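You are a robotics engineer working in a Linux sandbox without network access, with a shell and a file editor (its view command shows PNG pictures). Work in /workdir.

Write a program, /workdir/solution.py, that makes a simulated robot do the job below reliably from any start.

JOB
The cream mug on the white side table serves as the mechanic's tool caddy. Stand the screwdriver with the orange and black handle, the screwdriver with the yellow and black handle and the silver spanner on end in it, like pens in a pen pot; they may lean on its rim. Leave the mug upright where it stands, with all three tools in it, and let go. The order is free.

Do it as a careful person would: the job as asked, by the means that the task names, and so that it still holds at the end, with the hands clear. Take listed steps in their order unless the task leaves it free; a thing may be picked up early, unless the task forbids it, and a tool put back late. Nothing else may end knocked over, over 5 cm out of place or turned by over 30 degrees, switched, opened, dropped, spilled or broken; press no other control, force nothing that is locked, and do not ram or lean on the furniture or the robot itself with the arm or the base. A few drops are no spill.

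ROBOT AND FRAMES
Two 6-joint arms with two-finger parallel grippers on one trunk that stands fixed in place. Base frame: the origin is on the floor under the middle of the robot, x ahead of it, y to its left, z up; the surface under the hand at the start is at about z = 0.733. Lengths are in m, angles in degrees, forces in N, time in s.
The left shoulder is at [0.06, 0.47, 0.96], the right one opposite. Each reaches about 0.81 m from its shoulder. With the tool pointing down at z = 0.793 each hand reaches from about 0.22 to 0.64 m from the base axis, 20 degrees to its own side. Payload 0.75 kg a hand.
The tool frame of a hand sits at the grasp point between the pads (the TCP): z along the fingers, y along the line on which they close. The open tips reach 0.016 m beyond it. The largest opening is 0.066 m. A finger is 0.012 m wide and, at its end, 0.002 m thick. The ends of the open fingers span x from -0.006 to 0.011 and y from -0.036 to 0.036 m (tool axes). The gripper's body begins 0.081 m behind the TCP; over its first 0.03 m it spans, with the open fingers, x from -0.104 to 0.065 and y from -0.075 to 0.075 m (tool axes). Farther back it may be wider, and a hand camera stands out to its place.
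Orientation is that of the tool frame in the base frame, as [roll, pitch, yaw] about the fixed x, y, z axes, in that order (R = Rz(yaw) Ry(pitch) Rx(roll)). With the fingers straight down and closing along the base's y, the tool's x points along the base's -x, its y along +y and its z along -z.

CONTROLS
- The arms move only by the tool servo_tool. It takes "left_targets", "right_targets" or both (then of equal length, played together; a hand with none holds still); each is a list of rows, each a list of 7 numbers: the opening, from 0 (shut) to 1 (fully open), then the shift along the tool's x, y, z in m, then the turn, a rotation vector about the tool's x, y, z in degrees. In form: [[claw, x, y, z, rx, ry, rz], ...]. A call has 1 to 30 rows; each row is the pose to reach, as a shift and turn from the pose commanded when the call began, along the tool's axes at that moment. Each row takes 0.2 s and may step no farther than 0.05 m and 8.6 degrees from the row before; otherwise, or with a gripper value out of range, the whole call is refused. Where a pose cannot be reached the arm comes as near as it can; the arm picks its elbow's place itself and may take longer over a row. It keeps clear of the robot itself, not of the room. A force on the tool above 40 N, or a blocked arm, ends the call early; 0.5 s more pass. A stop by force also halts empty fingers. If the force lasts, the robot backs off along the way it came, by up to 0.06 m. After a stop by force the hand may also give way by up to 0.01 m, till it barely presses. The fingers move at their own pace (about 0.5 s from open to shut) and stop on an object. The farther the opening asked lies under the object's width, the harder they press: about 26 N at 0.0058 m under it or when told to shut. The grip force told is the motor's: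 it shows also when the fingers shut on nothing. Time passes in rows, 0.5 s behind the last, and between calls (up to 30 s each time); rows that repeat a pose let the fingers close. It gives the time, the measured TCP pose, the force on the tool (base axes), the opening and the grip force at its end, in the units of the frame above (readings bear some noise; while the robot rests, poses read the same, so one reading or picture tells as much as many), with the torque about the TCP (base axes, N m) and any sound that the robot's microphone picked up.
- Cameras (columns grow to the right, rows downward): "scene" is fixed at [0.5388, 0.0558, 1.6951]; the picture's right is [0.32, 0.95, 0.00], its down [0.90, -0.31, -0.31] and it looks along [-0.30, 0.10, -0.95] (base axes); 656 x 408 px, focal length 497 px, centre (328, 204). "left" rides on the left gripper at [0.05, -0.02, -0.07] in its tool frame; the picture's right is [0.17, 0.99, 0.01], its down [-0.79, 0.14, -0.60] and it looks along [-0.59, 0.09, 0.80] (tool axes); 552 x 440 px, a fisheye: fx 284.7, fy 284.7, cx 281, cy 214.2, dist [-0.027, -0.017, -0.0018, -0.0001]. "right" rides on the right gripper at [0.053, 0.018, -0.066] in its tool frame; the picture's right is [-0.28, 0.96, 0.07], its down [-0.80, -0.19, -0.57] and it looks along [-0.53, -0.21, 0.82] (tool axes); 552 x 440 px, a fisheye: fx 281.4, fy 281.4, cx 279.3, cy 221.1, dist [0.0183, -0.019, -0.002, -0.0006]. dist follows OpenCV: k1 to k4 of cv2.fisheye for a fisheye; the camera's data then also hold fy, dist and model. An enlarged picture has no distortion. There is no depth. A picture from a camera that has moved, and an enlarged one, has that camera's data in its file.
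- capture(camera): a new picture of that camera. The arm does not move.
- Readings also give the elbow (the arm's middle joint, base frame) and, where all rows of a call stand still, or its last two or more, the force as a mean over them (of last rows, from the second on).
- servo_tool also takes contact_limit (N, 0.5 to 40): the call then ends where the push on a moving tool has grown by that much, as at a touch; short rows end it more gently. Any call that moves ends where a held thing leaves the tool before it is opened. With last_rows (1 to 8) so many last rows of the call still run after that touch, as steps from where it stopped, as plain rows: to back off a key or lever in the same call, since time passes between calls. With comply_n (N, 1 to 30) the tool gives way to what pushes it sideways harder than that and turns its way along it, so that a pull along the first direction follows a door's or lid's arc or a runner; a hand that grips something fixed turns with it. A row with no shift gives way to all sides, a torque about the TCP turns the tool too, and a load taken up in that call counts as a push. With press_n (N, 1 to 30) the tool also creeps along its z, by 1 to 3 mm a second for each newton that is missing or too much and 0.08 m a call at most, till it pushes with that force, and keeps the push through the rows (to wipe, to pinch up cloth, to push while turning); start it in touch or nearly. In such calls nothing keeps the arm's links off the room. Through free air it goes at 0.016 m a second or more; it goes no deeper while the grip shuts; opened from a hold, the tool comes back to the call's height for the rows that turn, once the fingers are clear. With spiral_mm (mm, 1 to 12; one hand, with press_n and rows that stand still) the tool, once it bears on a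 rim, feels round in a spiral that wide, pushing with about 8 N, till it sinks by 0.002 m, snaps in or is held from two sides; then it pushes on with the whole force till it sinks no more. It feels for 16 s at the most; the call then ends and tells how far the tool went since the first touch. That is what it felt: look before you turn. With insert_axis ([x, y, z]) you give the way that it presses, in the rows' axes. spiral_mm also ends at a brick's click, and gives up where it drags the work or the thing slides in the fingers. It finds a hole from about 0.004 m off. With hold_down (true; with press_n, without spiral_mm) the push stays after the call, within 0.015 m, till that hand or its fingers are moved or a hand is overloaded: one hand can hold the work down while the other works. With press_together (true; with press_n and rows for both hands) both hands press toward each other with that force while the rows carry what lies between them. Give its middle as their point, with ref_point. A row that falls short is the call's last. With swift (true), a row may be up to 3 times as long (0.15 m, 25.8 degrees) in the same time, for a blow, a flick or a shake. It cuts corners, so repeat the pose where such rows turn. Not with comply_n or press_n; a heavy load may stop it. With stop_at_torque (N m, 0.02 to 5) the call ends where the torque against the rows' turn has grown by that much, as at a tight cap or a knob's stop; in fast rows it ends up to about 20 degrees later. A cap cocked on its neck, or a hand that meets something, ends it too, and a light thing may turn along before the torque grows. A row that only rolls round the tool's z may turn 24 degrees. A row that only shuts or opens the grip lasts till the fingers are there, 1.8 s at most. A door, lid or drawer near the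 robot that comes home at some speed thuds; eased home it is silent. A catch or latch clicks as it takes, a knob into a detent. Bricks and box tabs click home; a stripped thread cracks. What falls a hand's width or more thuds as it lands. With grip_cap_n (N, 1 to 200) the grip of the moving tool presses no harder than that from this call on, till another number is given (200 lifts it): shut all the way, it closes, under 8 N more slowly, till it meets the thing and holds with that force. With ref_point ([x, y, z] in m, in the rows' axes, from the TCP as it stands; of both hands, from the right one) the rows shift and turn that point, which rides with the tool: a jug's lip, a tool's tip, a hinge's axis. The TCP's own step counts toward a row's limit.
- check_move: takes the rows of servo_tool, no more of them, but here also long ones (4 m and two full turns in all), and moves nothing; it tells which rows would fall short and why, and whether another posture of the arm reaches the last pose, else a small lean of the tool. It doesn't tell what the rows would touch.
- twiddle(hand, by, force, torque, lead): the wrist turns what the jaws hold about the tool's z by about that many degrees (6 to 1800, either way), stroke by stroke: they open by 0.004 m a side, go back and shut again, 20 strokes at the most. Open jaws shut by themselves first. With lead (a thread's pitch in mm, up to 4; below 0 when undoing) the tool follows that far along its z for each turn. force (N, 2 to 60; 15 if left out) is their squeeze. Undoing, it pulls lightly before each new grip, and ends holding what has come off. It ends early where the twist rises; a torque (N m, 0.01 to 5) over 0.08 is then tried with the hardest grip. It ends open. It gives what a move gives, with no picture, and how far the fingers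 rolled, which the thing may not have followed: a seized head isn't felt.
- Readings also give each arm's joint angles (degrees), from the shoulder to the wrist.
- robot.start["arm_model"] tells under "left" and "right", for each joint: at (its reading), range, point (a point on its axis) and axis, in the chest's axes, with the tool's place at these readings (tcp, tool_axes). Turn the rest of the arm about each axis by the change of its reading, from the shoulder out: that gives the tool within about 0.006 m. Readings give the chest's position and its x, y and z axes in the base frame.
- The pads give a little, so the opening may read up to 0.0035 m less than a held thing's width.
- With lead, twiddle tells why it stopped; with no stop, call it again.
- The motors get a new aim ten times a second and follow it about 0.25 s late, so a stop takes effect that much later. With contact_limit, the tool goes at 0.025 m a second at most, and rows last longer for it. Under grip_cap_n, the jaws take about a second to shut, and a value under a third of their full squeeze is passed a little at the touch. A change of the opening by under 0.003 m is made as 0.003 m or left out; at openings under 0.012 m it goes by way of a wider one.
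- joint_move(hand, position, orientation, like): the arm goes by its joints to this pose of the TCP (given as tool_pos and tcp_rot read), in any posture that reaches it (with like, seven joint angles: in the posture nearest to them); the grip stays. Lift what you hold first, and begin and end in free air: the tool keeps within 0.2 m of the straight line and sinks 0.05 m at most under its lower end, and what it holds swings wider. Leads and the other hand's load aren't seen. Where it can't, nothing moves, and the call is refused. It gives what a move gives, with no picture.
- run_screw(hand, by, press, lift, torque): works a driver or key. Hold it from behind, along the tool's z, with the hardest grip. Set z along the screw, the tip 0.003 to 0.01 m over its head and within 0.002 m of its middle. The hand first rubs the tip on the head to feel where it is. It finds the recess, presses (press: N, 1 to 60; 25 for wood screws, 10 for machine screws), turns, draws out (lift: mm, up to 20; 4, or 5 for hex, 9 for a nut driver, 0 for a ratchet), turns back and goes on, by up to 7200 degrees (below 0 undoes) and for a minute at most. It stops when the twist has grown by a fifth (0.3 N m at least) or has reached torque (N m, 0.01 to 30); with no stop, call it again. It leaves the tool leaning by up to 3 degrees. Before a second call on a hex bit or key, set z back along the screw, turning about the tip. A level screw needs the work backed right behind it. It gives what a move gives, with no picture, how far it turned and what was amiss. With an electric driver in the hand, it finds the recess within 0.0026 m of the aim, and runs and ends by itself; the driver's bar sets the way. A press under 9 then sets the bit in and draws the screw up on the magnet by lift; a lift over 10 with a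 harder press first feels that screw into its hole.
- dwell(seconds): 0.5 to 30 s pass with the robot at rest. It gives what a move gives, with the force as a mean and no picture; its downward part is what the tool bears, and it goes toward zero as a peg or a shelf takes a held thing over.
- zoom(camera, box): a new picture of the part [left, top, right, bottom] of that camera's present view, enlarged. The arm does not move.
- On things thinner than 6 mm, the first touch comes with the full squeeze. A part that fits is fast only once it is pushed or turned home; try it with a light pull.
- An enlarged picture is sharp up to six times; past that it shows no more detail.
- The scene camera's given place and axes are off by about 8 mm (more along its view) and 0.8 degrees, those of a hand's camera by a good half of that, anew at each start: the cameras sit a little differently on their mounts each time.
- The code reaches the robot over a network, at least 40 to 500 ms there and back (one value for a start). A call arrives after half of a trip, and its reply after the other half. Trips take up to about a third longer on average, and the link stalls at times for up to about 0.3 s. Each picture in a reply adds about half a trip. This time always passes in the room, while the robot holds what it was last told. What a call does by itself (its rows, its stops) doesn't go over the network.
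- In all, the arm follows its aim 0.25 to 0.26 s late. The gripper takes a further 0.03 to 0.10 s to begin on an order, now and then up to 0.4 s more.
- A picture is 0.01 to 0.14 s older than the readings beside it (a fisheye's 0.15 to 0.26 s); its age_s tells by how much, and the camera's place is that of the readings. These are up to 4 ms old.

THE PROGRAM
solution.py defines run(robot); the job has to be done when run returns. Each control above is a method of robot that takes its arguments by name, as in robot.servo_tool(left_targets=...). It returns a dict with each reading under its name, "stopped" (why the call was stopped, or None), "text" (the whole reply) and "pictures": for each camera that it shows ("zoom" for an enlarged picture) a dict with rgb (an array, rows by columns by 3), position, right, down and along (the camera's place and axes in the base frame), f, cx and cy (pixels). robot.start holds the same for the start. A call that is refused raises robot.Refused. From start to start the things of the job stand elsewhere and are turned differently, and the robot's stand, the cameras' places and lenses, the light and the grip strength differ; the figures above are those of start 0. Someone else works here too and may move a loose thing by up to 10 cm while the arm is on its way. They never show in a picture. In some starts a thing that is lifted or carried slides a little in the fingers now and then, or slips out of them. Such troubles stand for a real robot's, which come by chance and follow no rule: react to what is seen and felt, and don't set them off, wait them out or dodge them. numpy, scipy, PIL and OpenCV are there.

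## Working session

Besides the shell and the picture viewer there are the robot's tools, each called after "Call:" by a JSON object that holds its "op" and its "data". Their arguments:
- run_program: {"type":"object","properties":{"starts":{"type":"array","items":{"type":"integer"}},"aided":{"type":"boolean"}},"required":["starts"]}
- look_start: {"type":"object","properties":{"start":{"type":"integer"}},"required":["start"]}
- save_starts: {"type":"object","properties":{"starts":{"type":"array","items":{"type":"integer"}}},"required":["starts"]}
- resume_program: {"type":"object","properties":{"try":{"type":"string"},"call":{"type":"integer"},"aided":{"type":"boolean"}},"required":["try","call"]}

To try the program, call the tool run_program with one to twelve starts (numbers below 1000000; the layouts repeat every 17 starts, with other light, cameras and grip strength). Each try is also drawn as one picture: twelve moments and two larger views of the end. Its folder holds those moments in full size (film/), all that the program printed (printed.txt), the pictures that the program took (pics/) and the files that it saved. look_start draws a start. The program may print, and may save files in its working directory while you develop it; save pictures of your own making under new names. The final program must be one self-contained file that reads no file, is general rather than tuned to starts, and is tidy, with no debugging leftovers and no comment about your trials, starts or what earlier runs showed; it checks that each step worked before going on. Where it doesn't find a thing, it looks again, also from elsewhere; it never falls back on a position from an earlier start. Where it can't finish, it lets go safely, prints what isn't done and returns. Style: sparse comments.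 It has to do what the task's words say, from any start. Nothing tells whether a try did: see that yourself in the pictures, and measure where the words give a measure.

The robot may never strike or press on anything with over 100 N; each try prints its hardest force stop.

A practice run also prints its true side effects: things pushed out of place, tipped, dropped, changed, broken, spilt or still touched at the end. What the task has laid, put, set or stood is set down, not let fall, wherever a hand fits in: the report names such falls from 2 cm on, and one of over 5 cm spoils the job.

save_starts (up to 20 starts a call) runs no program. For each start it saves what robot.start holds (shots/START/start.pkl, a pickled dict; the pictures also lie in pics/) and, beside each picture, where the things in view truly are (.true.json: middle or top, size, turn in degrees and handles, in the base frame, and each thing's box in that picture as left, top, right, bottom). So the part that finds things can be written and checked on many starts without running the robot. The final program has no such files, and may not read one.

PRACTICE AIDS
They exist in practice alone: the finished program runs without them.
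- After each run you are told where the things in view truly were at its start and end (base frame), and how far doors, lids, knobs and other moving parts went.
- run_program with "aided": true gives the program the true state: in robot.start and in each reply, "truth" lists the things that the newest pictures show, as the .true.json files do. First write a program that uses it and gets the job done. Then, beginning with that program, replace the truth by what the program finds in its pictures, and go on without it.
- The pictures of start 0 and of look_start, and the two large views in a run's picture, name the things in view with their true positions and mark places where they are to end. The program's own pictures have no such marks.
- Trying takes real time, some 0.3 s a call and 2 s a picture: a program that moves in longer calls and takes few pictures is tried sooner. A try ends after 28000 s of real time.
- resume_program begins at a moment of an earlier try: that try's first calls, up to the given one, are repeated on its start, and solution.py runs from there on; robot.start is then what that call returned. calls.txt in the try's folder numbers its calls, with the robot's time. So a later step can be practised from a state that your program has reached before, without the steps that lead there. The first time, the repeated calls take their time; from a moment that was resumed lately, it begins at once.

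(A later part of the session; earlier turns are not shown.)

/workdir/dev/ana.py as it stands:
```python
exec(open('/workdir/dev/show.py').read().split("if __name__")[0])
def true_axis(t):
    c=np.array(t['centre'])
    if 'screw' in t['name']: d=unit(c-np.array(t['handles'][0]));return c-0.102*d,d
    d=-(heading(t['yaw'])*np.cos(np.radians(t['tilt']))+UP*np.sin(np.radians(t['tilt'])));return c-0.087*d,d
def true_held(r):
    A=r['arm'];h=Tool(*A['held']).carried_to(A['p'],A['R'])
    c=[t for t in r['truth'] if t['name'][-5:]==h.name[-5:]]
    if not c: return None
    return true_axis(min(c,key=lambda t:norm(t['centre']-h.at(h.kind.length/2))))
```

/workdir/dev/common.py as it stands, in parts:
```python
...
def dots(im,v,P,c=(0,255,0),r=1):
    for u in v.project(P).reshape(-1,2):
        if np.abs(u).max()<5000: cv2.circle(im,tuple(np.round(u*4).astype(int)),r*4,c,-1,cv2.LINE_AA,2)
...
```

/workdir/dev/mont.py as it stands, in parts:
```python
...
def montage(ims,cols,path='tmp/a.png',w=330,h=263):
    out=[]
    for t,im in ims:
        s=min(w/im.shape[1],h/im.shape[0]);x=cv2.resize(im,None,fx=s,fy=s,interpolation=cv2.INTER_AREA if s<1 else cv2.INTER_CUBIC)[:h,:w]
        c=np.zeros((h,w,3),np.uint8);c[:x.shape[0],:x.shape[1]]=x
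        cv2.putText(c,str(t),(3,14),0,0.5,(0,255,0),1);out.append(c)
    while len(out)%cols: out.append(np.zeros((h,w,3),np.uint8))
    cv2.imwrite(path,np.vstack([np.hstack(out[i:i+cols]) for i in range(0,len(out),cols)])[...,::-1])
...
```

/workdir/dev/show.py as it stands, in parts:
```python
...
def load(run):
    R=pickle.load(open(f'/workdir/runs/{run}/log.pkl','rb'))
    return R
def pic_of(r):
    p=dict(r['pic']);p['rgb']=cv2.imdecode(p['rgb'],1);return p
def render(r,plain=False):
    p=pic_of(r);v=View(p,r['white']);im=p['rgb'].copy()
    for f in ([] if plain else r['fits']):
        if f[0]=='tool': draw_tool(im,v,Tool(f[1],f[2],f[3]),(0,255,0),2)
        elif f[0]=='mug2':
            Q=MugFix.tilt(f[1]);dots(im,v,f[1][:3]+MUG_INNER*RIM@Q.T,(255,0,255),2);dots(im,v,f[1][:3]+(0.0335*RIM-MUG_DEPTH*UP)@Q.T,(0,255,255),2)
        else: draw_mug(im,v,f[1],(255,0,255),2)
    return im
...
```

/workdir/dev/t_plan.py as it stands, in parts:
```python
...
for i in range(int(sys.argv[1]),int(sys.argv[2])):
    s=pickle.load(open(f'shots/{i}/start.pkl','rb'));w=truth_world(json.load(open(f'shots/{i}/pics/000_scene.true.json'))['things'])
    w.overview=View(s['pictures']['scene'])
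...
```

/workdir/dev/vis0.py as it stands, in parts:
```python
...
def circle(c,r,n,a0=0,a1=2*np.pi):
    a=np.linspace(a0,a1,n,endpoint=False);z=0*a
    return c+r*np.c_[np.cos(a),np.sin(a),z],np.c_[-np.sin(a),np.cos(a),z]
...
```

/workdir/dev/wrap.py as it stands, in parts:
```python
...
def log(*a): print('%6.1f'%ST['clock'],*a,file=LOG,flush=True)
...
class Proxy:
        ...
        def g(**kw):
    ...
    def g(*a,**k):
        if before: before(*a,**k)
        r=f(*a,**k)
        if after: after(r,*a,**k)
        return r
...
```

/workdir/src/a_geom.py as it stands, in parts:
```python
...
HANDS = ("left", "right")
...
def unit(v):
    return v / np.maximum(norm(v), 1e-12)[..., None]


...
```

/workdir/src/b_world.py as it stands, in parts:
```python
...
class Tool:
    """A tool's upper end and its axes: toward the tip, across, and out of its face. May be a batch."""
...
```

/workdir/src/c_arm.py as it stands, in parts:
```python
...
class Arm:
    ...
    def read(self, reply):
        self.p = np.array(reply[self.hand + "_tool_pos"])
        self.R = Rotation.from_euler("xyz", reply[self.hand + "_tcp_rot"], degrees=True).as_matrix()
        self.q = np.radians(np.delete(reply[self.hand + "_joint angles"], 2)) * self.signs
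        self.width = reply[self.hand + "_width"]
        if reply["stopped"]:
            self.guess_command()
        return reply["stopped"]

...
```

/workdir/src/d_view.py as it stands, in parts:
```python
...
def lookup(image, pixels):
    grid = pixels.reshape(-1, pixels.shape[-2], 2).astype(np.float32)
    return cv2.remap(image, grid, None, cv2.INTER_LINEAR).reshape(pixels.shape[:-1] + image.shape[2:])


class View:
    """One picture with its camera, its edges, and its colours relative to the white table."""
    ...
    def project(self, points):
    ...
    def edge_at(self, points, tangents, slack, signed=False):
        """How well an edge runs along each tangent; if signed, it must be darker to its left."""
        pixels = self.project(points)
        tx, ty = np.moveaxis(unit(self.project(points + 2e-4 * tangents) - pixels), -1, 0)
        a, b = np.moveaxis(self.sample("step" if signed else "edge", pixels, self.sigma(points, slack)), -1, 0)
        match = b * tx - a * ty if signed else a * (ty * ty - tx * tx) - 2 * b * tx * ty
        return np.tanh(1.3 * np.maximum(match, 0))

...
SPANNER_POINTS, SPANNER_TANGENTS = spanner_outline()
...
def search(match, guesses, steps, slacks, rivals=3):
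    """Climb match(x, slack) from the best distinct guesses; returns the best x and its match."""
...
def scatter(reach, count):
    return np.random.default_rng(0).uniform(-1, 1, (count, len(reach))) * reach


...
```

```bash
cd /workdir && cat > tmp/drop.py <<'E'
exec(open('/workdir/dev/ana.py').read())
import re
ims=[]
for s in (0,5,6,13,14):
    run=f'007_start{s}';R=load(run);last=None
    print(run,[t['top'] for t in R[0]['truth'] if t['name']=='rod pot'])
    for l in open(f'runs/{run}/log.txt'):
        m=re.search(r'pic (\d+)',l)
        if m: last=int(m[1])
        if 'STOP' in l and 'held thing' in l:
            for i in (last-1,last): ims.append((f'{s}:{i}',render(R[i])))
montage(ims,6,'/workdir/tmp/a.png',w=320,h=256)
E
python tmp/drop.py
```

```text
007_start0 [[0.405, 0.3, 0.74]]
007_start5 [[0.373, 0.181, 0.733]]
007_start6 [[0.366, 0.015, 0.74]]
007_start13 [[0.24, 0.229, 0.748]]
007_start14 [[0.338, 0.249, 0.747]]
```

View /workdir/tmp/a.png

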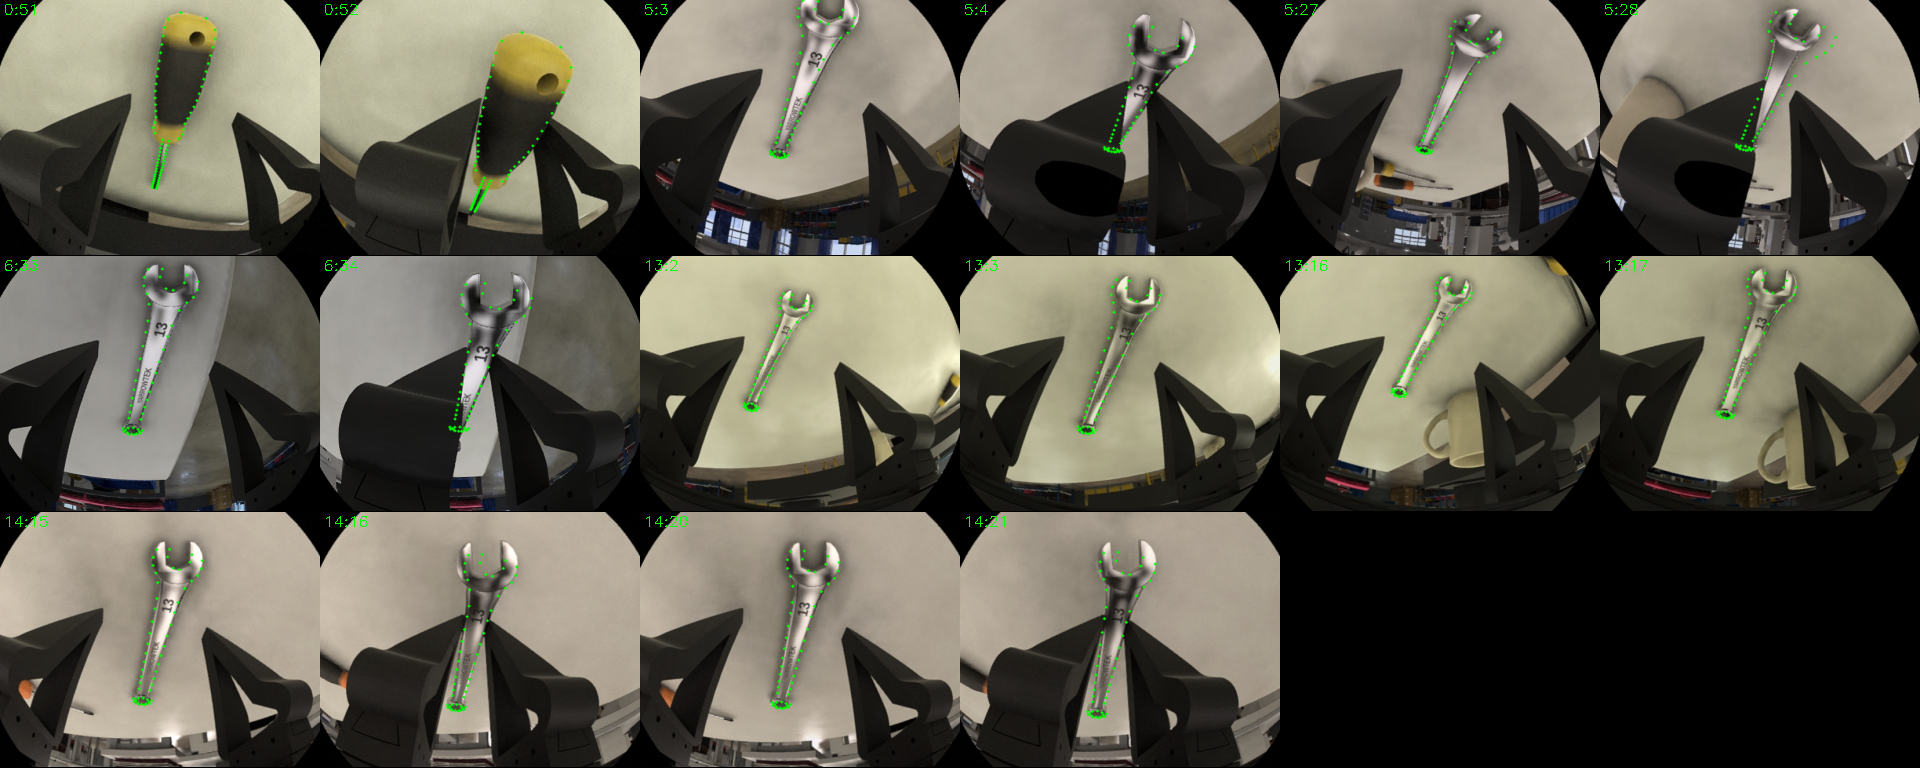

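```bash
cd /workdir && cat > tmp/ins.py <<'E'
exec(open('/workdir/dev/ana.py').read())
ims=[]
for s in (0,1,2,3,5,6,7,10,11,12,13,14):
    run=f'007_start{s}';R=load(run);n=0
    for r in R:
        if r['tag']=='insert' and n<3 and r['arm']['held']:
            nx=R[r['i']+1] if r['i']+1<len(R) else r
            r['fits']=nx['fits'] if nx['tag']=='insert/close_up' else []
            ims.append((f"{s}:{r['i']} "+' '.join('%.2f'%(f[4] if f[0]=='tool' else f[2]) for f in r['fits']),render(r)));n+=1
            if n==1: print(s,((r['pic']['position']-r['arm']['p'])@r['arm']['R']*1000).round(),(r['pic']['along']@r['arm']['R']).round(2))
            if n==2: break
montage(ims,6,'/workdir/tmp/a.png',w=320,h=256)
E
python tmp/ins.py
```

```text
0 [ 51. -20. -69.] [-0.59  0.09  0.8 ]
1 [ 56. -17. -70.] [-0.49  0.19  0.85]
2 [ 50.  -9. -69.] [-0.56  0.19  0.81]
3 [ 46. -11. -65.] [-0.5   0.19  0.84]
5 [ 52. -17. -65.] [-0.64  0.14  0.76]
6 [ 47. -15. -68.] [-0.56  0.18  0.81]
7 [ 53. -11. -69.] [-0.57  0.1   0.82]
10 [ 52. -19. -66.] [-0.58  0.13  0.81]
11 [ 47. -19. -67.] [-0.61  0.1   0.79]
12 [ 54. -14. -69.] [-0.61  0.14  0.78]
13 [ 51. -13. -70.] [-0.59  0.19  0.78]
14 [ 54. -10. -69.] [-0.57  0.15  0.81]
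```

View /workdir/tmp/a.png

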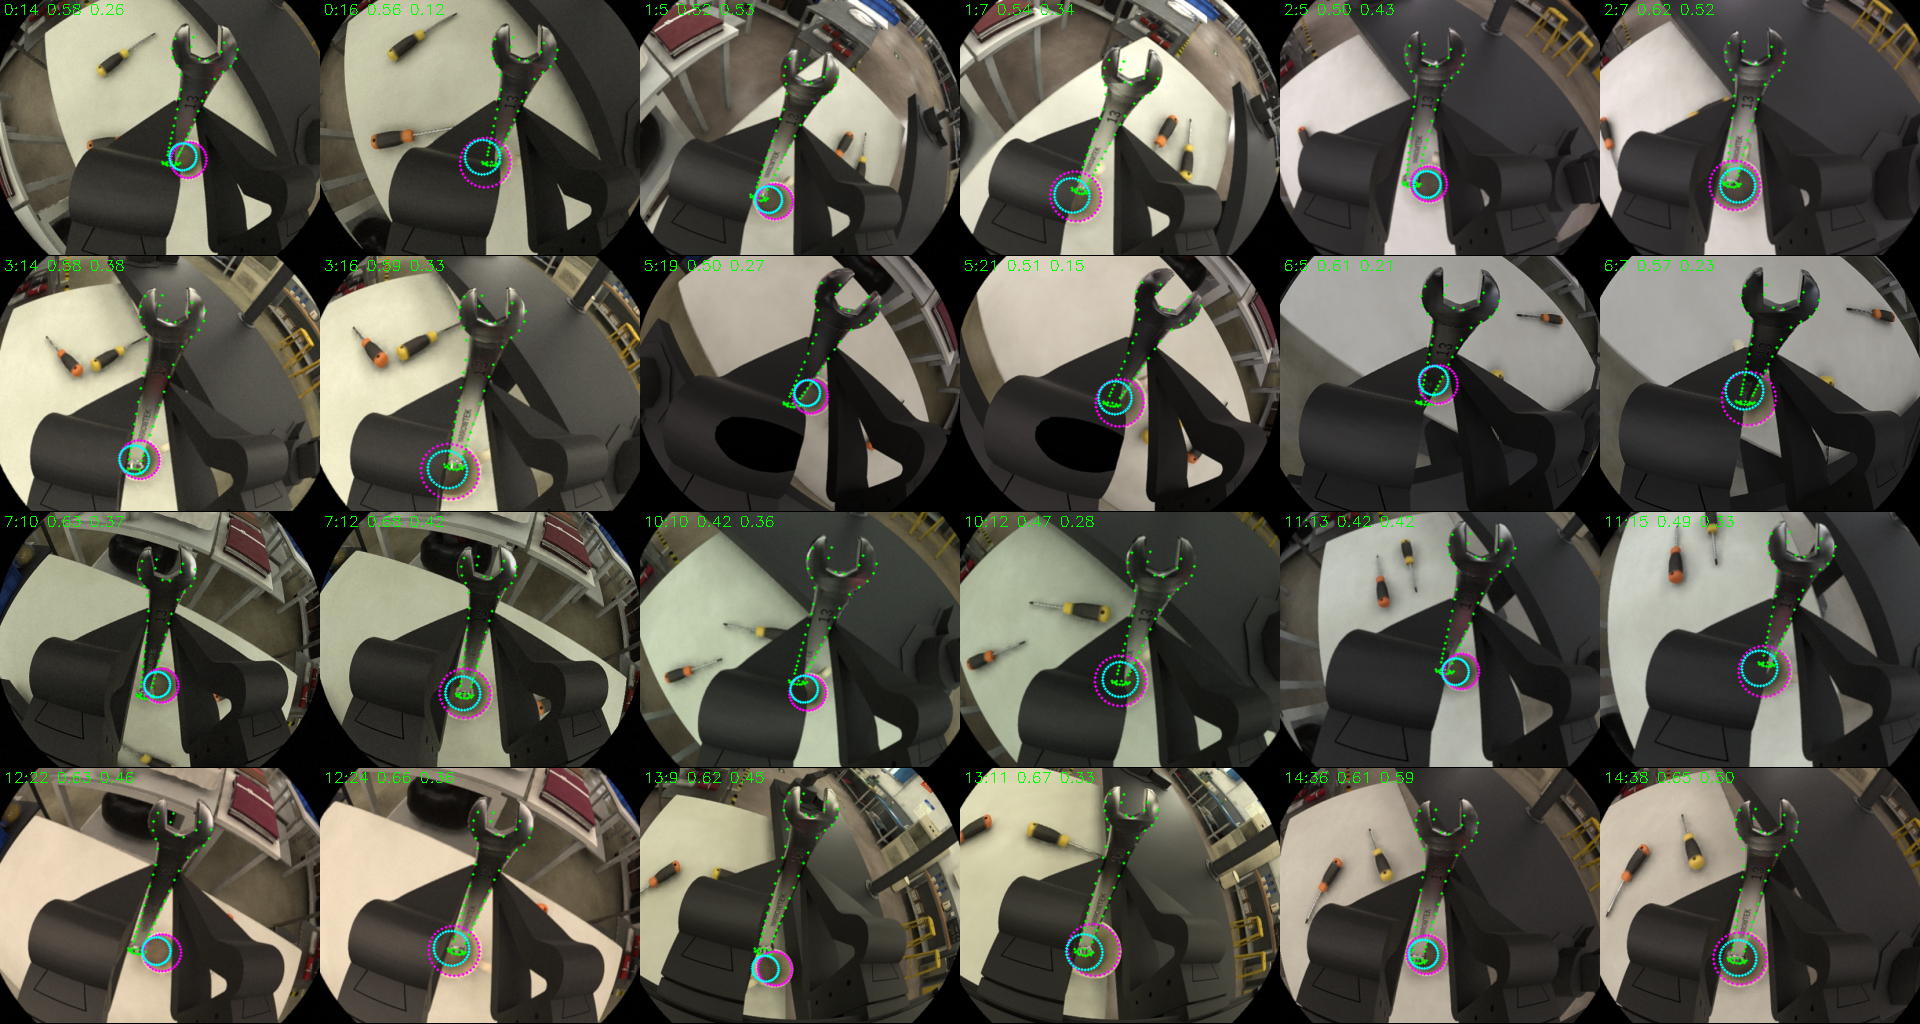

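```bash
cd /workdir && cat > tmp/sp.py <<'E'
exec(open('/workdir/dev/ana.py').read())
ims=[]
for a in sys.argv[1:]:
    s,i=a.split(':');r=load(f'007_start{s}')[int(i)];p=pic_of(r);v=View(p,r['white'])
    f=[f for f in r['fits'] if f[0]=='tool' and f[1]=='spanner'][0];t=Tool(f[1],f[2],f[3])
    print([x for x in r['truth'] if x['name']=='spanner'])
    xs,ys=np.meshgrid(np.arange(-0.015,0.19,0.00022),np.arange(0.024,-0.024,-0.00022))
    P=t.end+np.stack([xs,ys,0*xs],-1)@t.axes.T
    im=lookup(p['rgb'],v.project(P)).copy()
    for q in SPANNER_POINTS: cv2.circle(im,(int((q[0]+0.015)/0.00022),int((0.024-q[1])/0.00022)),2,(0,255,0),-1)
    ims.append((a+' eye '+str(((v.eye-t.end)@t.axes*1000).round()),im))
montage(ims,2,'/workdir/tmp/a.png',w=930,h=218)
E
python tmp/sp.py 13:2 13:3 14:15 3:2 3:3 2:2 2:3 5:27 12:7 1:2 | cut -c1-250
```

```text
[{'name': 'spanner', 'centre': [0.528, 0.366, 0.745], 'size': [0.174, 0.03, 0.009], 'yaw': -43.0, 'tilt': 1, 'foot_top_z': [0.739, 0.75], 'handles': [[0.528, 0.365, 0.745]]}]
[{'name': 'spanner', 'centre': [0.528, 0.366, 0.745], 'size': [0.174, 0.03, 0.009], 'yaw': -43.0, 'tilt': 1, 'foot_top_z': [0.739, 0.75], 'handles': [[0.528, 0.365, 0.745]]}]
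[{'name': 'spanner', 'centre': [0.518, 0.192, 0.744], 'size': [0.174, 0.03, 0.009], 'yaw': 151.0, 'tilt': 1, 'foot_top_z': [0.738, 0.749], 'handles': [[0.518, 0.193, 0.744]]}]
[{'name': 'spanner', 'centre': [0.503, 0.198, 0.743], 'size': [0.174, 0.03, 0.009], 'yaw': 135.0, 'tilt': 1, 'foot_top_z': [0.737, 0.748], 'handles': [[0.503, 0.199, 0.743]]}]
[{'name': 'spanner', 'centre': [0.503, 0.198, 0.743], 'size': [0.174, 0.03, 0.009], 'yaw': 135.0, 'tilt': 1, 'foot_top_z': [0.737, 0.748], 'handles': [[0.503, 0.199, 0.743]]}]
[{'name': 'spanner', 'centre': [0.488, 0.36, 0.729], 'size': [0.174, 0.03, 0.009], 'yaw': 23.0, 'tilt': 1, 'foot_top_z': [0.724, 0.735], 'handles': [[0.488, 0.359, 0.729]]}]
[{'name': 'spanner', 'centre': [0.488, 0.36, 0.729], 'size': [0.174, 0.03, 0.009], 'yaw': 23.0, 'tilt': 1, 'foot_top_z': [0.724, 0.735], 'handles': [[0.488, 0.359, 0.729]]}]
[{'name': 'spanner', 'centre': [0.499, 0.217, 0.729], 'size': [0.174, 0.03, 0.009], 'yaw': 89.0, 'tilt': 179, 'foot_top_z': [0.724, 0.735], 'handles': [[0.499, 0.217, 0.729]]}]
[{'name': 'spanner', 'centre': [0.504, 0.251, 0.738], 'size': [0.174, 0.03, 0.009], 'yaw': -14.0, 'tilt': 1, 'foot_top_z': [0.733, 0.744], 'handles': [[0.504, 0.25, 0.738]]}]
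[{'name': 'spanner', 'centre': [0.452, 0.319, 0.735], 'size': [0.174, 0.03, 0.009], 'yaw': -53.0, 'tilt': 1, 'foot_top_z': [0.73, 0.741], 'handles': [[0.452, 0.318, 0.735]]}]
```

View /workdir/tmp/a.png

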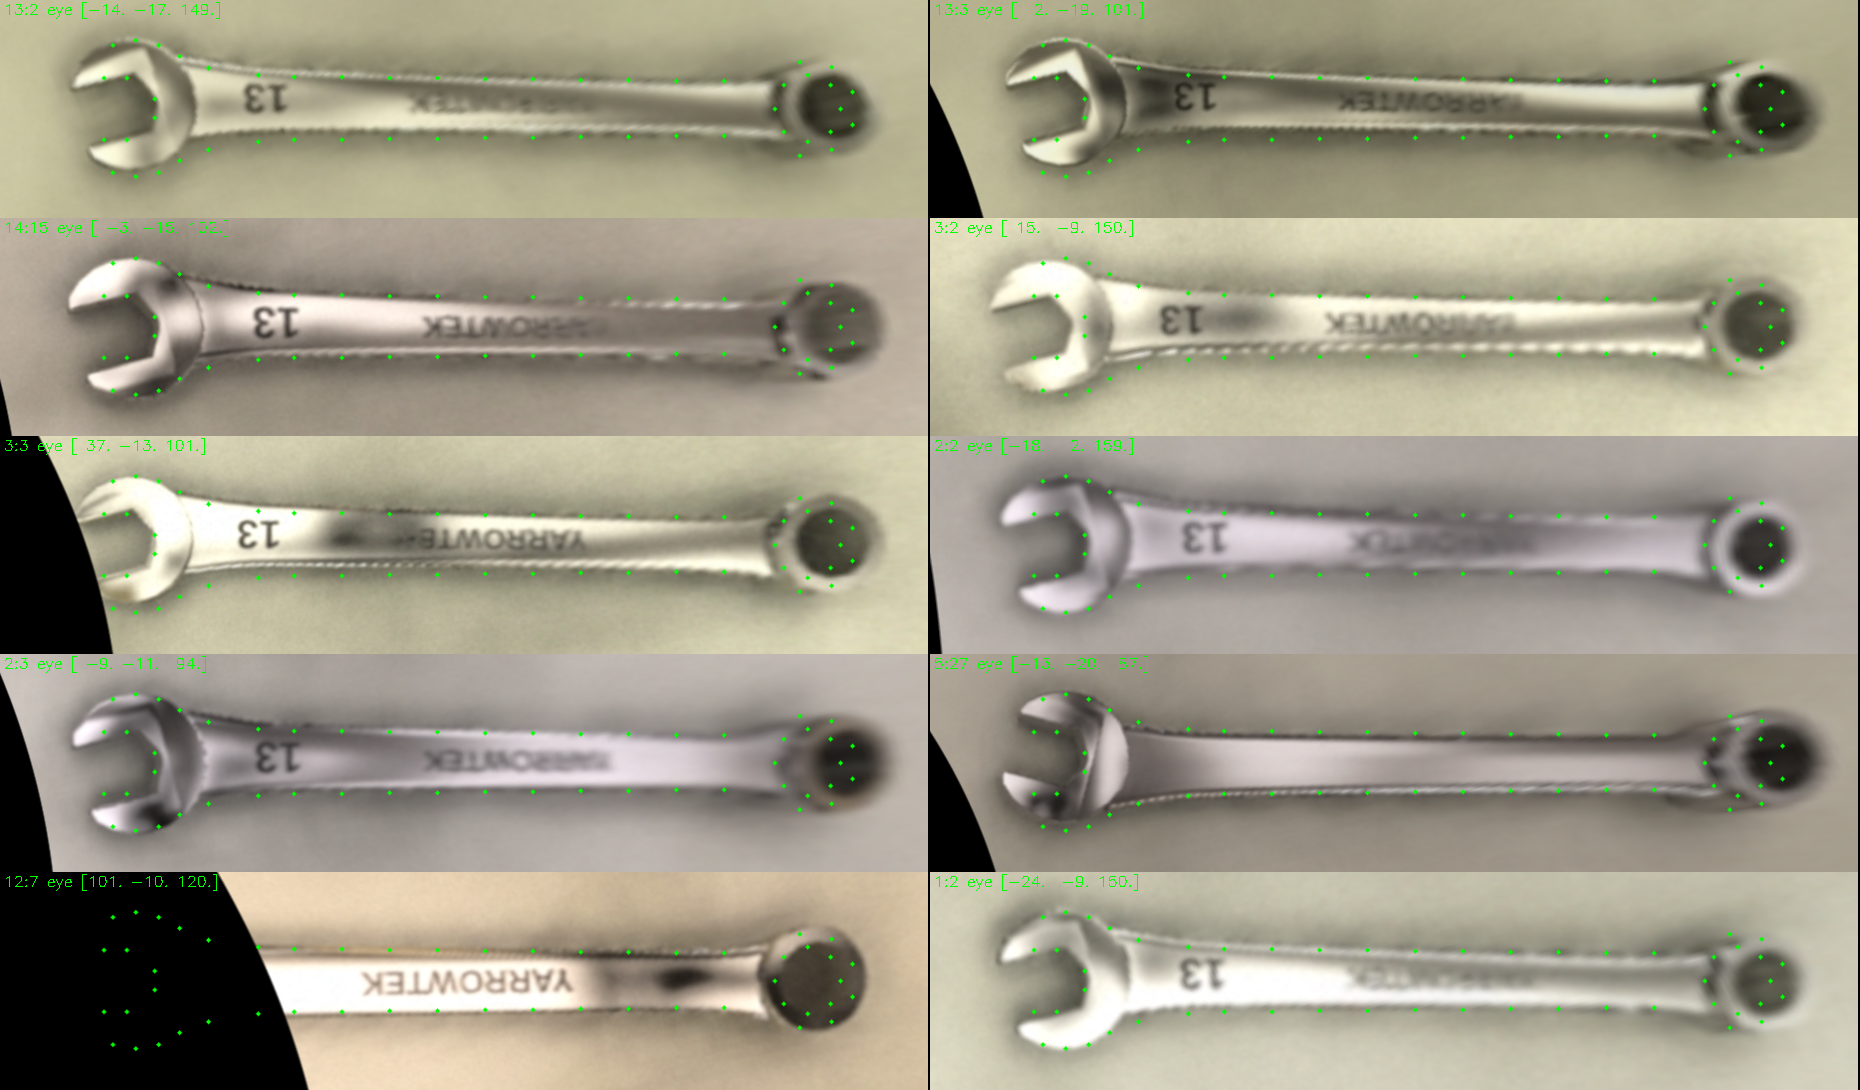

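```bash
cd /workdir && cat > tmp/fing.py <<'E'
exec(open('/workdir/dev/ana.py').read())
ims=[]
for a in sys.argv[1:]:
    s,i=a.split(':');R=load(f'007_start{s}');r=R[int(i)] if i!='r' else [x for x in R if x['cam']=='right'][0];p=pic_of(r);v=View(p,r['white']);A=r['arm']
    im=cv2.resize((255*(p['rgb']/255.)**0.6).astype(np.uint8),None,fx=2,fy=2,interpolation=cv2.INTER_CUBIC)
    P=np.array([(x,y,0.016) for x in(-0.006,0.006) for y in(0.033,-0.033)])
    for u in v.project(A['p']+P@A['R'].T): cv2.circle(im,tuple(np.round(u*2+0.5).astype(int)),3,(255,0,0),-1)
    ims.append((a+' w%.4f'%A['width'],im[250:850]))
montage(ims,2,'/workdir/tmp/a.png',w=920,h=500)
E
python tmp/fing.py 14:2 5:2 2:2 1:r
```

```text
(no output)
```

View /workdir/tmp/a.png

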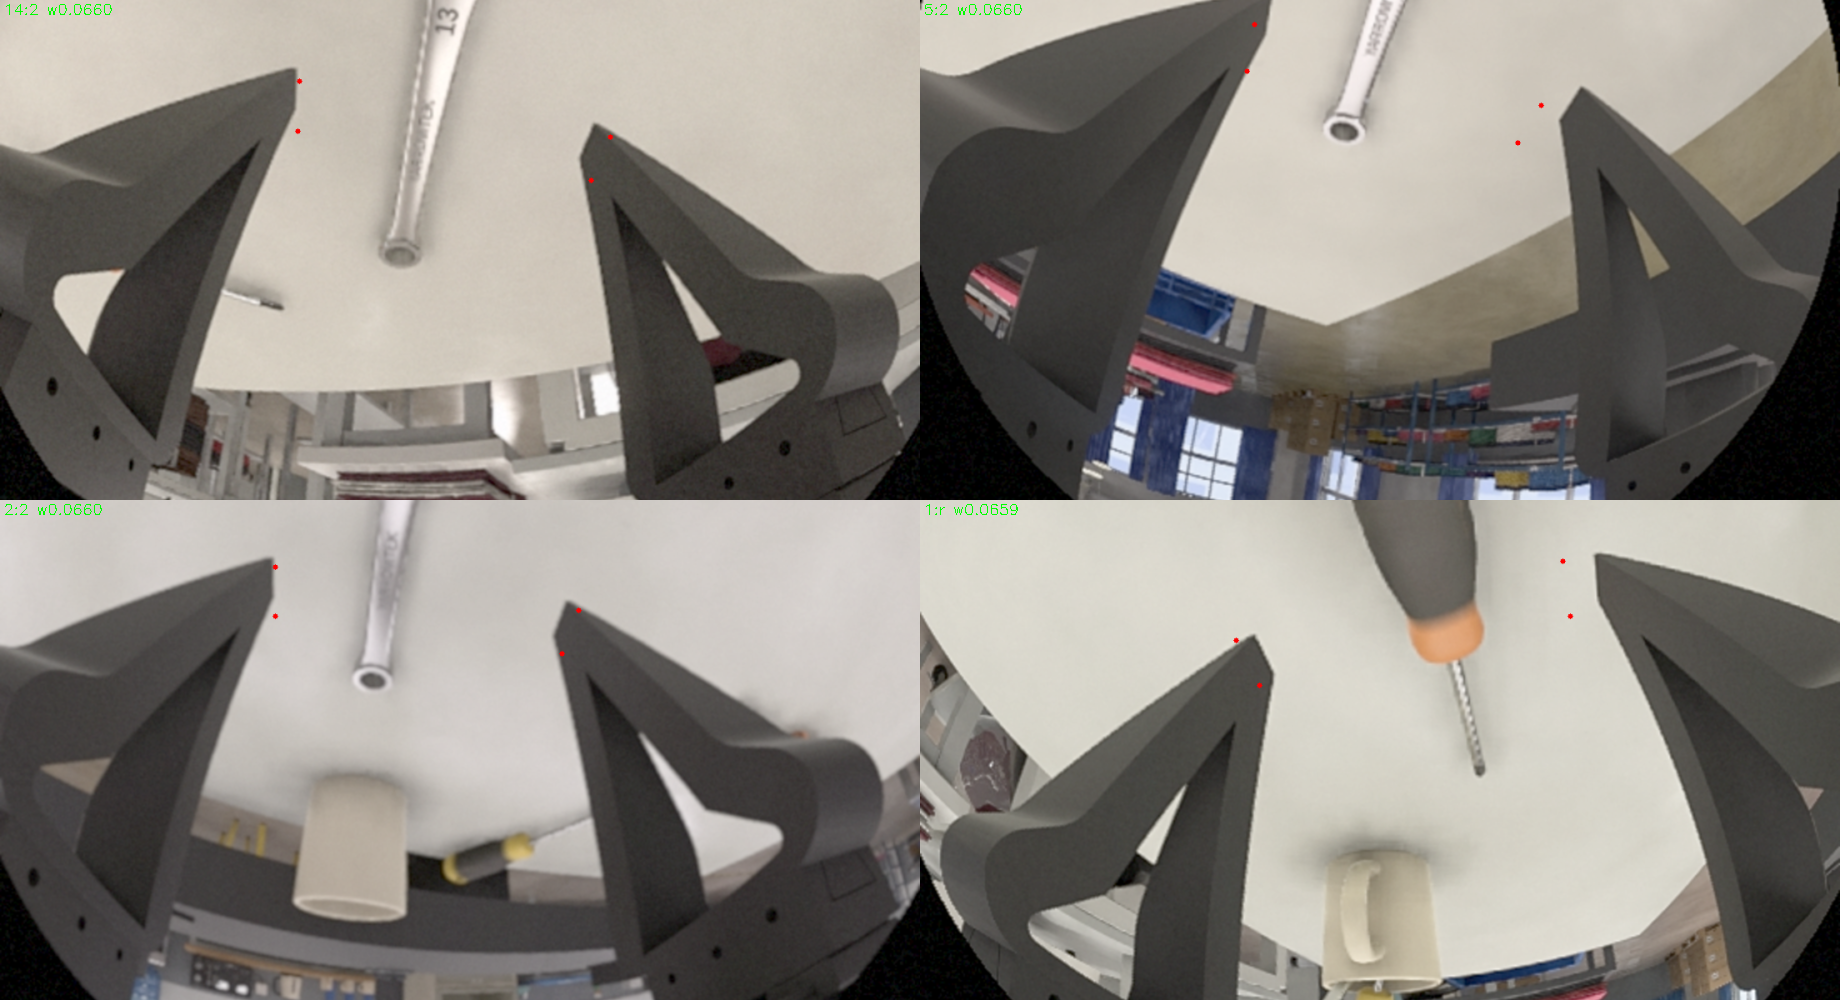

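```bash
cd /workdir && cat > tmp/fing2.py <<'E'
exec(open('/workdir/dev/ana.py').read())
from scipy.optimize import least_squares
D=[]
for run in sorted(glob.glob('runs/00[67]*')):
    R=load(run[5:])
    for h in HANDS:
        c=[r for r in R if r['cam']==h and r['tag']=='pick' and r['arm']['width']>0.065]
        if c: r=c[0];p=pic_of(r);D.append((run[14:]+h[0],View(p),r['arm']['p'],r['arm']['R'],p['rgb']))
for i in range(20):
    s=pickle.load(open(f'shots/{i}/start.pkl','rb'))
    for h in HANDS:
        p=s['pictures'][h];D.append((f's{i}'+h[0],View(p),np.array(s[h+'_tool_pos']),Rotation.from_euler('xyz',s[h+'_tcp_rot'],degrees=True).as_matrix(),p['rgb']))
def model(m):
    x1,x2,x3,x4,y4,y2=m;P=[];T=[]
    for s in (1,-1):
        for a,b,n in (([x4,y4,-0.014],[x2,y2,0.016],8),([x2,0.033,0.016],[x1,0.033,0.016],4),([x1,0.033,0.016],[x3,0.033,-0.024],8)):
            a,b=np.array(a)*[1,s,1],np.array(b)*[1,s,1]
            P.append(np.linspace(a,b,n+2)[1:-1]);T.append(np.tile(s*unit(b-a),(n,1)))
    return np.vstack(P),np.vstack(T)
m=np.array([-0.001,0.008,-0.013,0.013,0.046,0.034])
E=np.zeros((len(D),3));V=np.zeros(len(D))
for it in range(4):
    P,T=model(m);obs=[]
    for k,(n,v,p,R,rgb) in enumerate(D):
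        f=lambda x,sl:v.edge_at(p+(P-x[...,None,:])@R.T,T@R.T,sl,signed=True).mean(-1)
        E[k],V[k]=search(f,scatter(np.full(3,0.014),1500),[0.002]*3,[0.002,0.001,0.0005][:it+1])
        u=v.project(p+(P-E[k])@R.T);t=unit(v.project(p+(P+1e-4*T-E[k])@R.T)-u);nn=np.c_[-t[:,1],t[:,0]]
        ss=np.arange(-12,12,0.25)/(1+it);L=lookup(v.layers['light'],u[:,None]+ss[:,None]*nn[:,None]);g=np.gradient(L,ss,axis=1);j=g.argmax(1)
        obs.append((u+ss[j][:,None]*nn,nn,g.max(1)>0.05))
    def res(z):
        P,_=model(z[:6]);e=z[6:].reshape(-1,3)
        return np.concatenate([((v.project(p+(P-e[k])@R.T)-obs[k][0])*obs[k][1]).sum(1)*obs[k][2] for k,(n,v,p,R,_) in enumerate(D)]+[e.ravel()/0.004,e.mean(0)/0.00005])
    r=least_squares(res,np.r_[m,E.ravel()],loss='soft_l1',x_scale=0.001,max_nfev=15);m=r.x[:6];print(it,m*1000,np.median(np.abs(r.fun)),V.mean())
E2=r.x[6:].reshape(-1,3)
print(' | '.join('%s %s %.2f'%(D[k][0],(E[k]*1000).round().astype(int),V[k]) for k in range(len(D))));print(E.std(0),E.mean(0),(E-E2).std(0))
ims=[]
for k in range(0,len(D),5):
    n,v,p,R,rgb=D[k];im=rgb.copy();dots(im,v,p+(P-E[k])@R.T,(255,0,0),2);ims.append((n,im))
montage(ims,4,'/workdir/tmp/a.png',w=450,h=360)
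E
time python tmp/fing2.py
```

```text
0 [-0.6309  9.6263 -7.6329 15.4842 47.011  33.332 ] 0.4706129226853375 0.8760989254057343
1 [-0.8577  9.3518 -8.2061 15.3496 46.8791 33.5289] 0.4633985014007096 0.8572227791823763
2 [-0.8605  9.3395 -8.1392 15.4311 46.6285 33.6306] 0.47406507435712153 0.7899942043019498
3 [-0.8582  9.3747 -8.1709 15.4297 46.7157 33.5247] 0.4776105954831981 0.7897909955711049
14l [ 2  2 -5] 0.83 | 14r [-3 -4 -3] 0.82 | 4l [-1  3  0] 0.76 | 8l [-3  2  4] 0.85 | 9l [1 3 4] 0.79 | 0l [1 1 5] 0.73 | 0r [-4 -5  4] 0.73 | 1l [-3  0 -2] 0.79 | 1r [ 2 -6  3] 0.87 | 10l [3 1 2] 0.72 | 11l [ 2  1 -2] 0.76 | 12l [0 0 0] 0.80 | 13l [ 2 -3 -8] 0.78 | 14l [ 3  3 -5] 0.83 | 2l [ 3  2 -3] 0.82 | 3l [ 7 -3 -5] 0.78 | 5l [-7 -3  5] 0.74 | 5r [0 2 6] 0.75 | 6l [ 0 -1  0] 0.74 | 7l [-3  3 -2] 0.83 | s0l [ 2 -1  3] 0.74 | s0r [-4 -5  4] 0.74 | s1l [-3  0 -1] 0.76 | s1r [ 1 -6  3] 0.86 | s2l [ 3  3 -3] 0.82 | s2r [2 2 0] 0.78 | s3l [ 7 -3 -5] 0.79 | s3r [-4  0 11] 0.79 | s4l [0 2 2] 0.76 | s4r [-5 -3  4] 0.87 | s5l [-6 -2  6] 0.73 | s5r [1 3 7] 0.72 | s6l [ 0 -2  0] 0.74 | s6r [ 0 -5  9] 0.84 | s7l [-2  2 -2] 0.83 | s7r [-2 -2  5] 0.71 | s8l [-3  2  6] 0.86 | s8r [ 2 -3  3] 0.82 | s9l [0 1 5] 0.78 | s9r [2 4 5] 0.73 | s10l [3 0 4] 0.72 | s10r [ 9 -2 -1] 0.79 | s11l [ 2  1 -2] 0.77 | s11r [-6  0  4] 0.86 | s12l [0 1 0] 0.79 | s12r [ 4 -3 -1] 0.79 | s13l [ 2 -2 -7] 0.78 | s13r [2 1 5] 0.76 | s14l [ 2  2 -4] 0.82 | s14r [-4 -3 -2] 0.81 | s15l [3 3 3] 0.84 | s15r [0 0 3] 0.77 | s16l [ 0  5 -4] 0.86 | s16r [-5  2  4] 0.75 | s17l [-4  3  2] 0.80 | s17r [ 7 -2 -3] 0.80 | s18l [-6  3  5] 0.83 | s18r [-6 -3 14] 0.83 | s19l [ 0  5 -1] 0.83 | s19r [-3 -2  3] 0.80
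[0.0036 0.0028 0.0043] [-0.0001 -0.      0.0014] [0.0001 0.0001 0.0004]
real	0m23.103s
user	0m28.936s
sys	0m0.944s
```

View /workdir/tmp/a.png

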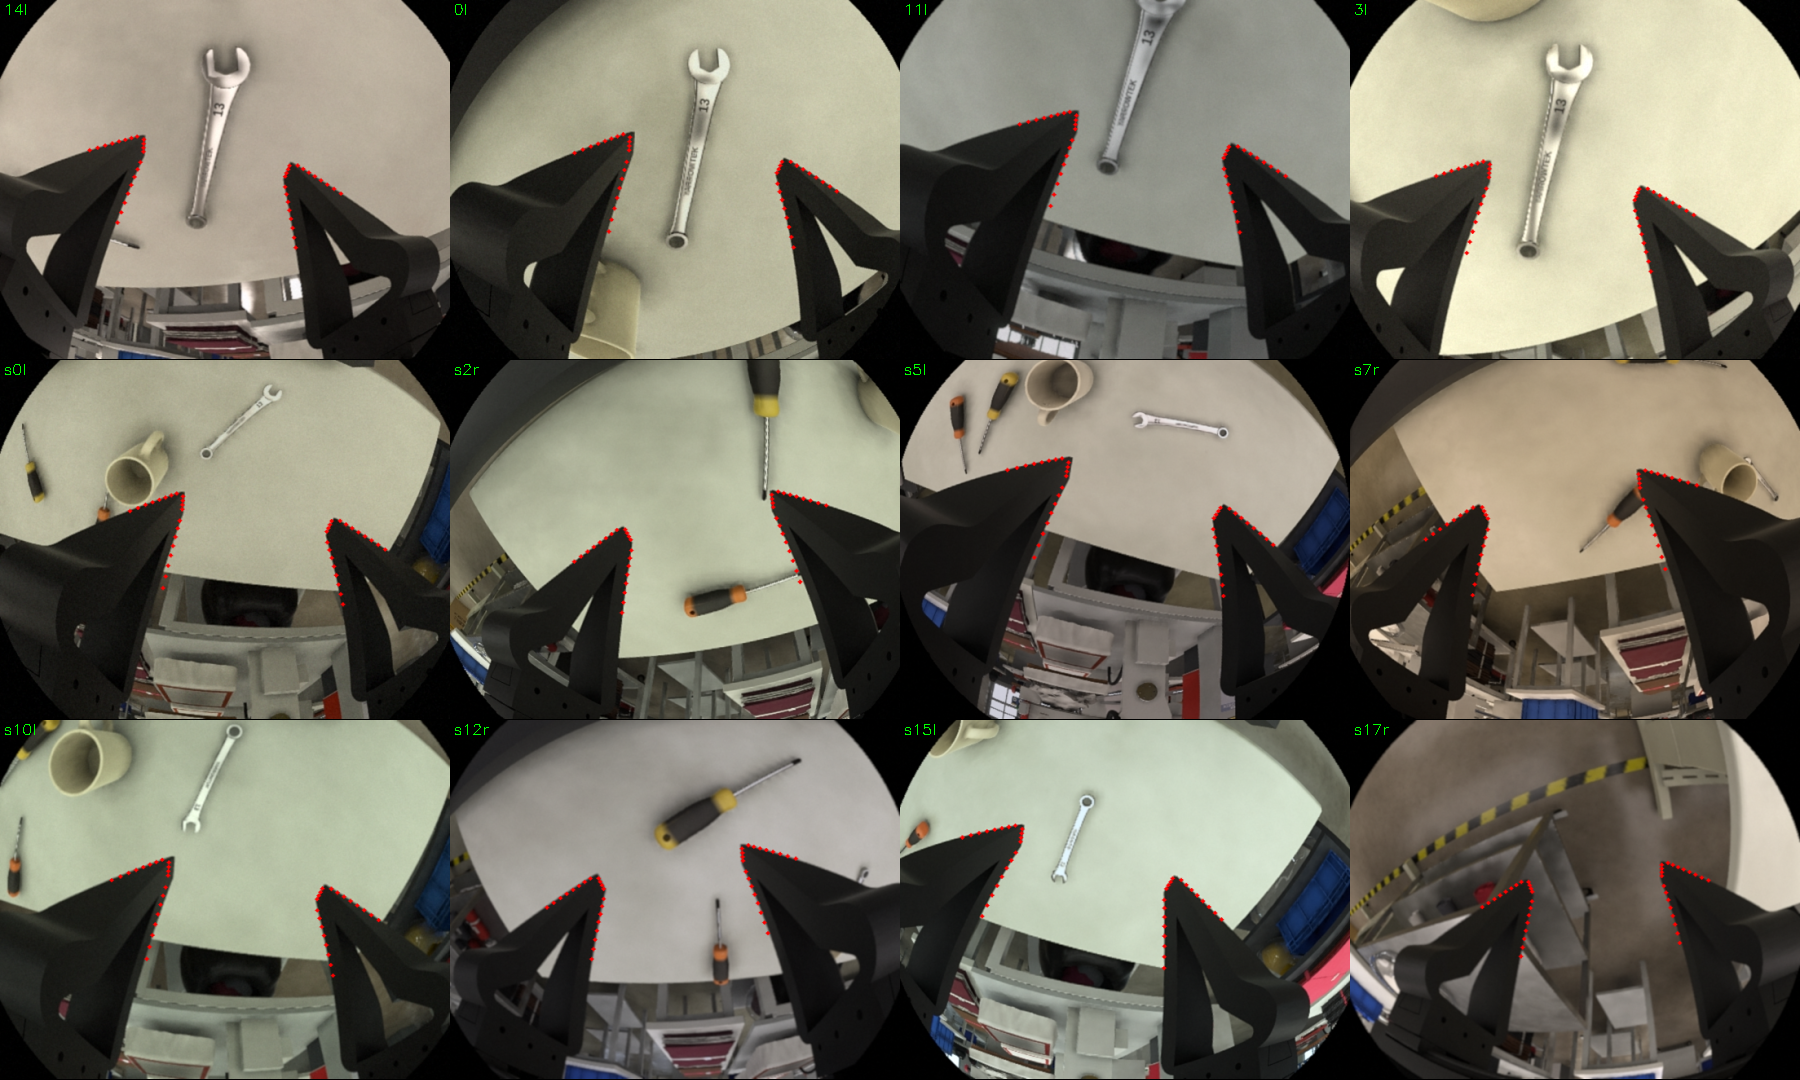

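```bash
cd /workdir && python - <<'E'
s=open('tmp/fing2.py').read()
s=s.replace("""    x1,x2,x3,x4,y4,y2=m;P=[];T=[]
    for s in (1,-1):
""","""    P=[];T=[]
    for s in (1,-1):
        x1,x2,x3,x4=m[:4] if s>0 else m[4:8];y4,y2,y1,y3=m[8:]
""").replace("([x2,0.033,0.016],[x1,0.033,0.016],4),([x1,0.033,0.016],[x3,0.033,-0.024],8)","([x2,y1,0.016],[x1,y1,0.016],4),([x1,y1,0.016],[x3,y3,-0.024],8)")
s=s.replace("m=np.array([-0.001,0.008,-0.013,0.013,0.046,0.034])","m=np.array([-0.001,0.009,-0.008,0.015]*2+[0.0467,0.0335,0.033,0.033])").replace("z[:6]","z[:12]").replace("z[6:]","z[12:]").replace("r.x[:6]","r.x[:12]").replace("r.x[6:]","r.x[12:]").replace("e.mean(0)/0.00005","e[20:].mean(0)/0.00005")
open('tmp/fing3.py','w').write(s)
E
python tmp/fing3.py
```

```text
0 [  0.6958   9.8897 -13.1701  15.8958   0.7186   9.8602 -13.2745  15.8306  48.0478  34.619   31.8709  35.6087] 0.27096919050167145 0.8905817894587754
1 [ -1.8478   7.782  -16.492   13.8347  -1.8194   7.7653 -16.6289  13.7604  49.8426  36.5389  33.5363  37.6975] 0.2629689498723347 0.869338687680259
2 [ -1.6855   8.0117 -16.2959  13.8461  -1.7465   7.923  -16.3977  13.8073  49.9535  36.1666  33.4601  37.5856] 0.28830855166494673 0.8537543717045335
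3 [ -1.6588   7.934  -16.2341  13.8681  -1.7228   7.9045 -16.3358  13.8039  49.8794  36.3771  33.4533  37.5447] 0.28586394644198454 0.8540342198236492
14l [ 2  2 -7] 0.86 | 14r [-3 -3 -4] 0.85 | 4l [-1  2 -1] 0.86 | 8l [-3  2  3] 0.86 | 9l [1 2 3] 0.86 | 0l [ 2 -1  2] 0.87 | 0r [-4 -4  2] 0.85 | 1l [-2 -1 -4] 0.88 | 1r [ 2 -5  1] 0.87 | 10l [ 3 -1 -1] 0.84 | 11l [ 2  1 -4] 0.87 | 12l [ 0  0 -1] 0.87 | 13l [ 2 -3 -9] 0.88 | 14l [ 3  2 -7] 0.86 | 2l [ 3  2 -5] 0.85 | 3l [ 7 -3 -7] 0.84 | 5l [-7 -4  3] 0.88 | 5r [0 3 5] 0.86 | 6l [ 0 -2 -1] 0.85 | 7l [-3  2 -4] 0.85 | s0l [ 2 -2  2] 0.86 | s0r [-4 -4  2] 0.84 | s1l [-2 -1 -4] 0.88 | s1r [ 1 -5  2] 0.86 | s2l [ 4  2 -4] 0.85 | s2r [ 2  3 -1] 0.87 | s3l [ 7 -4 -6] 0.84 | s3r [-4  1 10] 0.86 | s4l [0 2 0] 0.86 | s4r [-6 -3  3] 0.87 | s5l [-7 -3  4] 0.88 | s5r [1 4 6] 0.85 | s6l [ 0 -2 -1] 0.83 | s6r [ 0 -5  8] 0.87 | s7l [-2  2 -4] 0.84 | s7r [-2 -1  4] 0.83 | s8l [-3  1  4] 0.85 | s8r [ 3 -3  1] 0.86 | s9l [0 0 4] 0.83 | s9r [2 5 4] 0.87 | s10l [ 4 -1  0] 0.85 | s10r [10 -1 -4] 0.86 | s11l [ 1  1 -3] 0.87 | s11r [-6  1  2] 0.87 | s12l [ 1  0 -1] 0.87 | s12r [ 4 -2 -3] 0.80 | s13l [ 2 -3 -9] 0.86 | s13r [3 2 2] 0.86 | s14l [ 2  1 -6] 0.86 | s14r [-4 -3 -4] 0.85 | s15l [4 2 1] 0.87 | s15r [1 0 2] 0.86 | s16l [ 0  4 -5] 0.87 | s16r [-5  2  3] 0.81 | s17l [-4  2  0] 0.78 | s17r [ 8 -1 -5] 0.83 | s18l [-7  3  4] 0.88 | s18r [-7 -2 14] 0.83 | s19l [ 0  5 -3] 0.81 | s19r [-2 -1  2] 0.83
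[0.0038 0.0026 0.0045] [ 0.     -0.0002 -0.0002] [0.0001 0.     0.0002]
```

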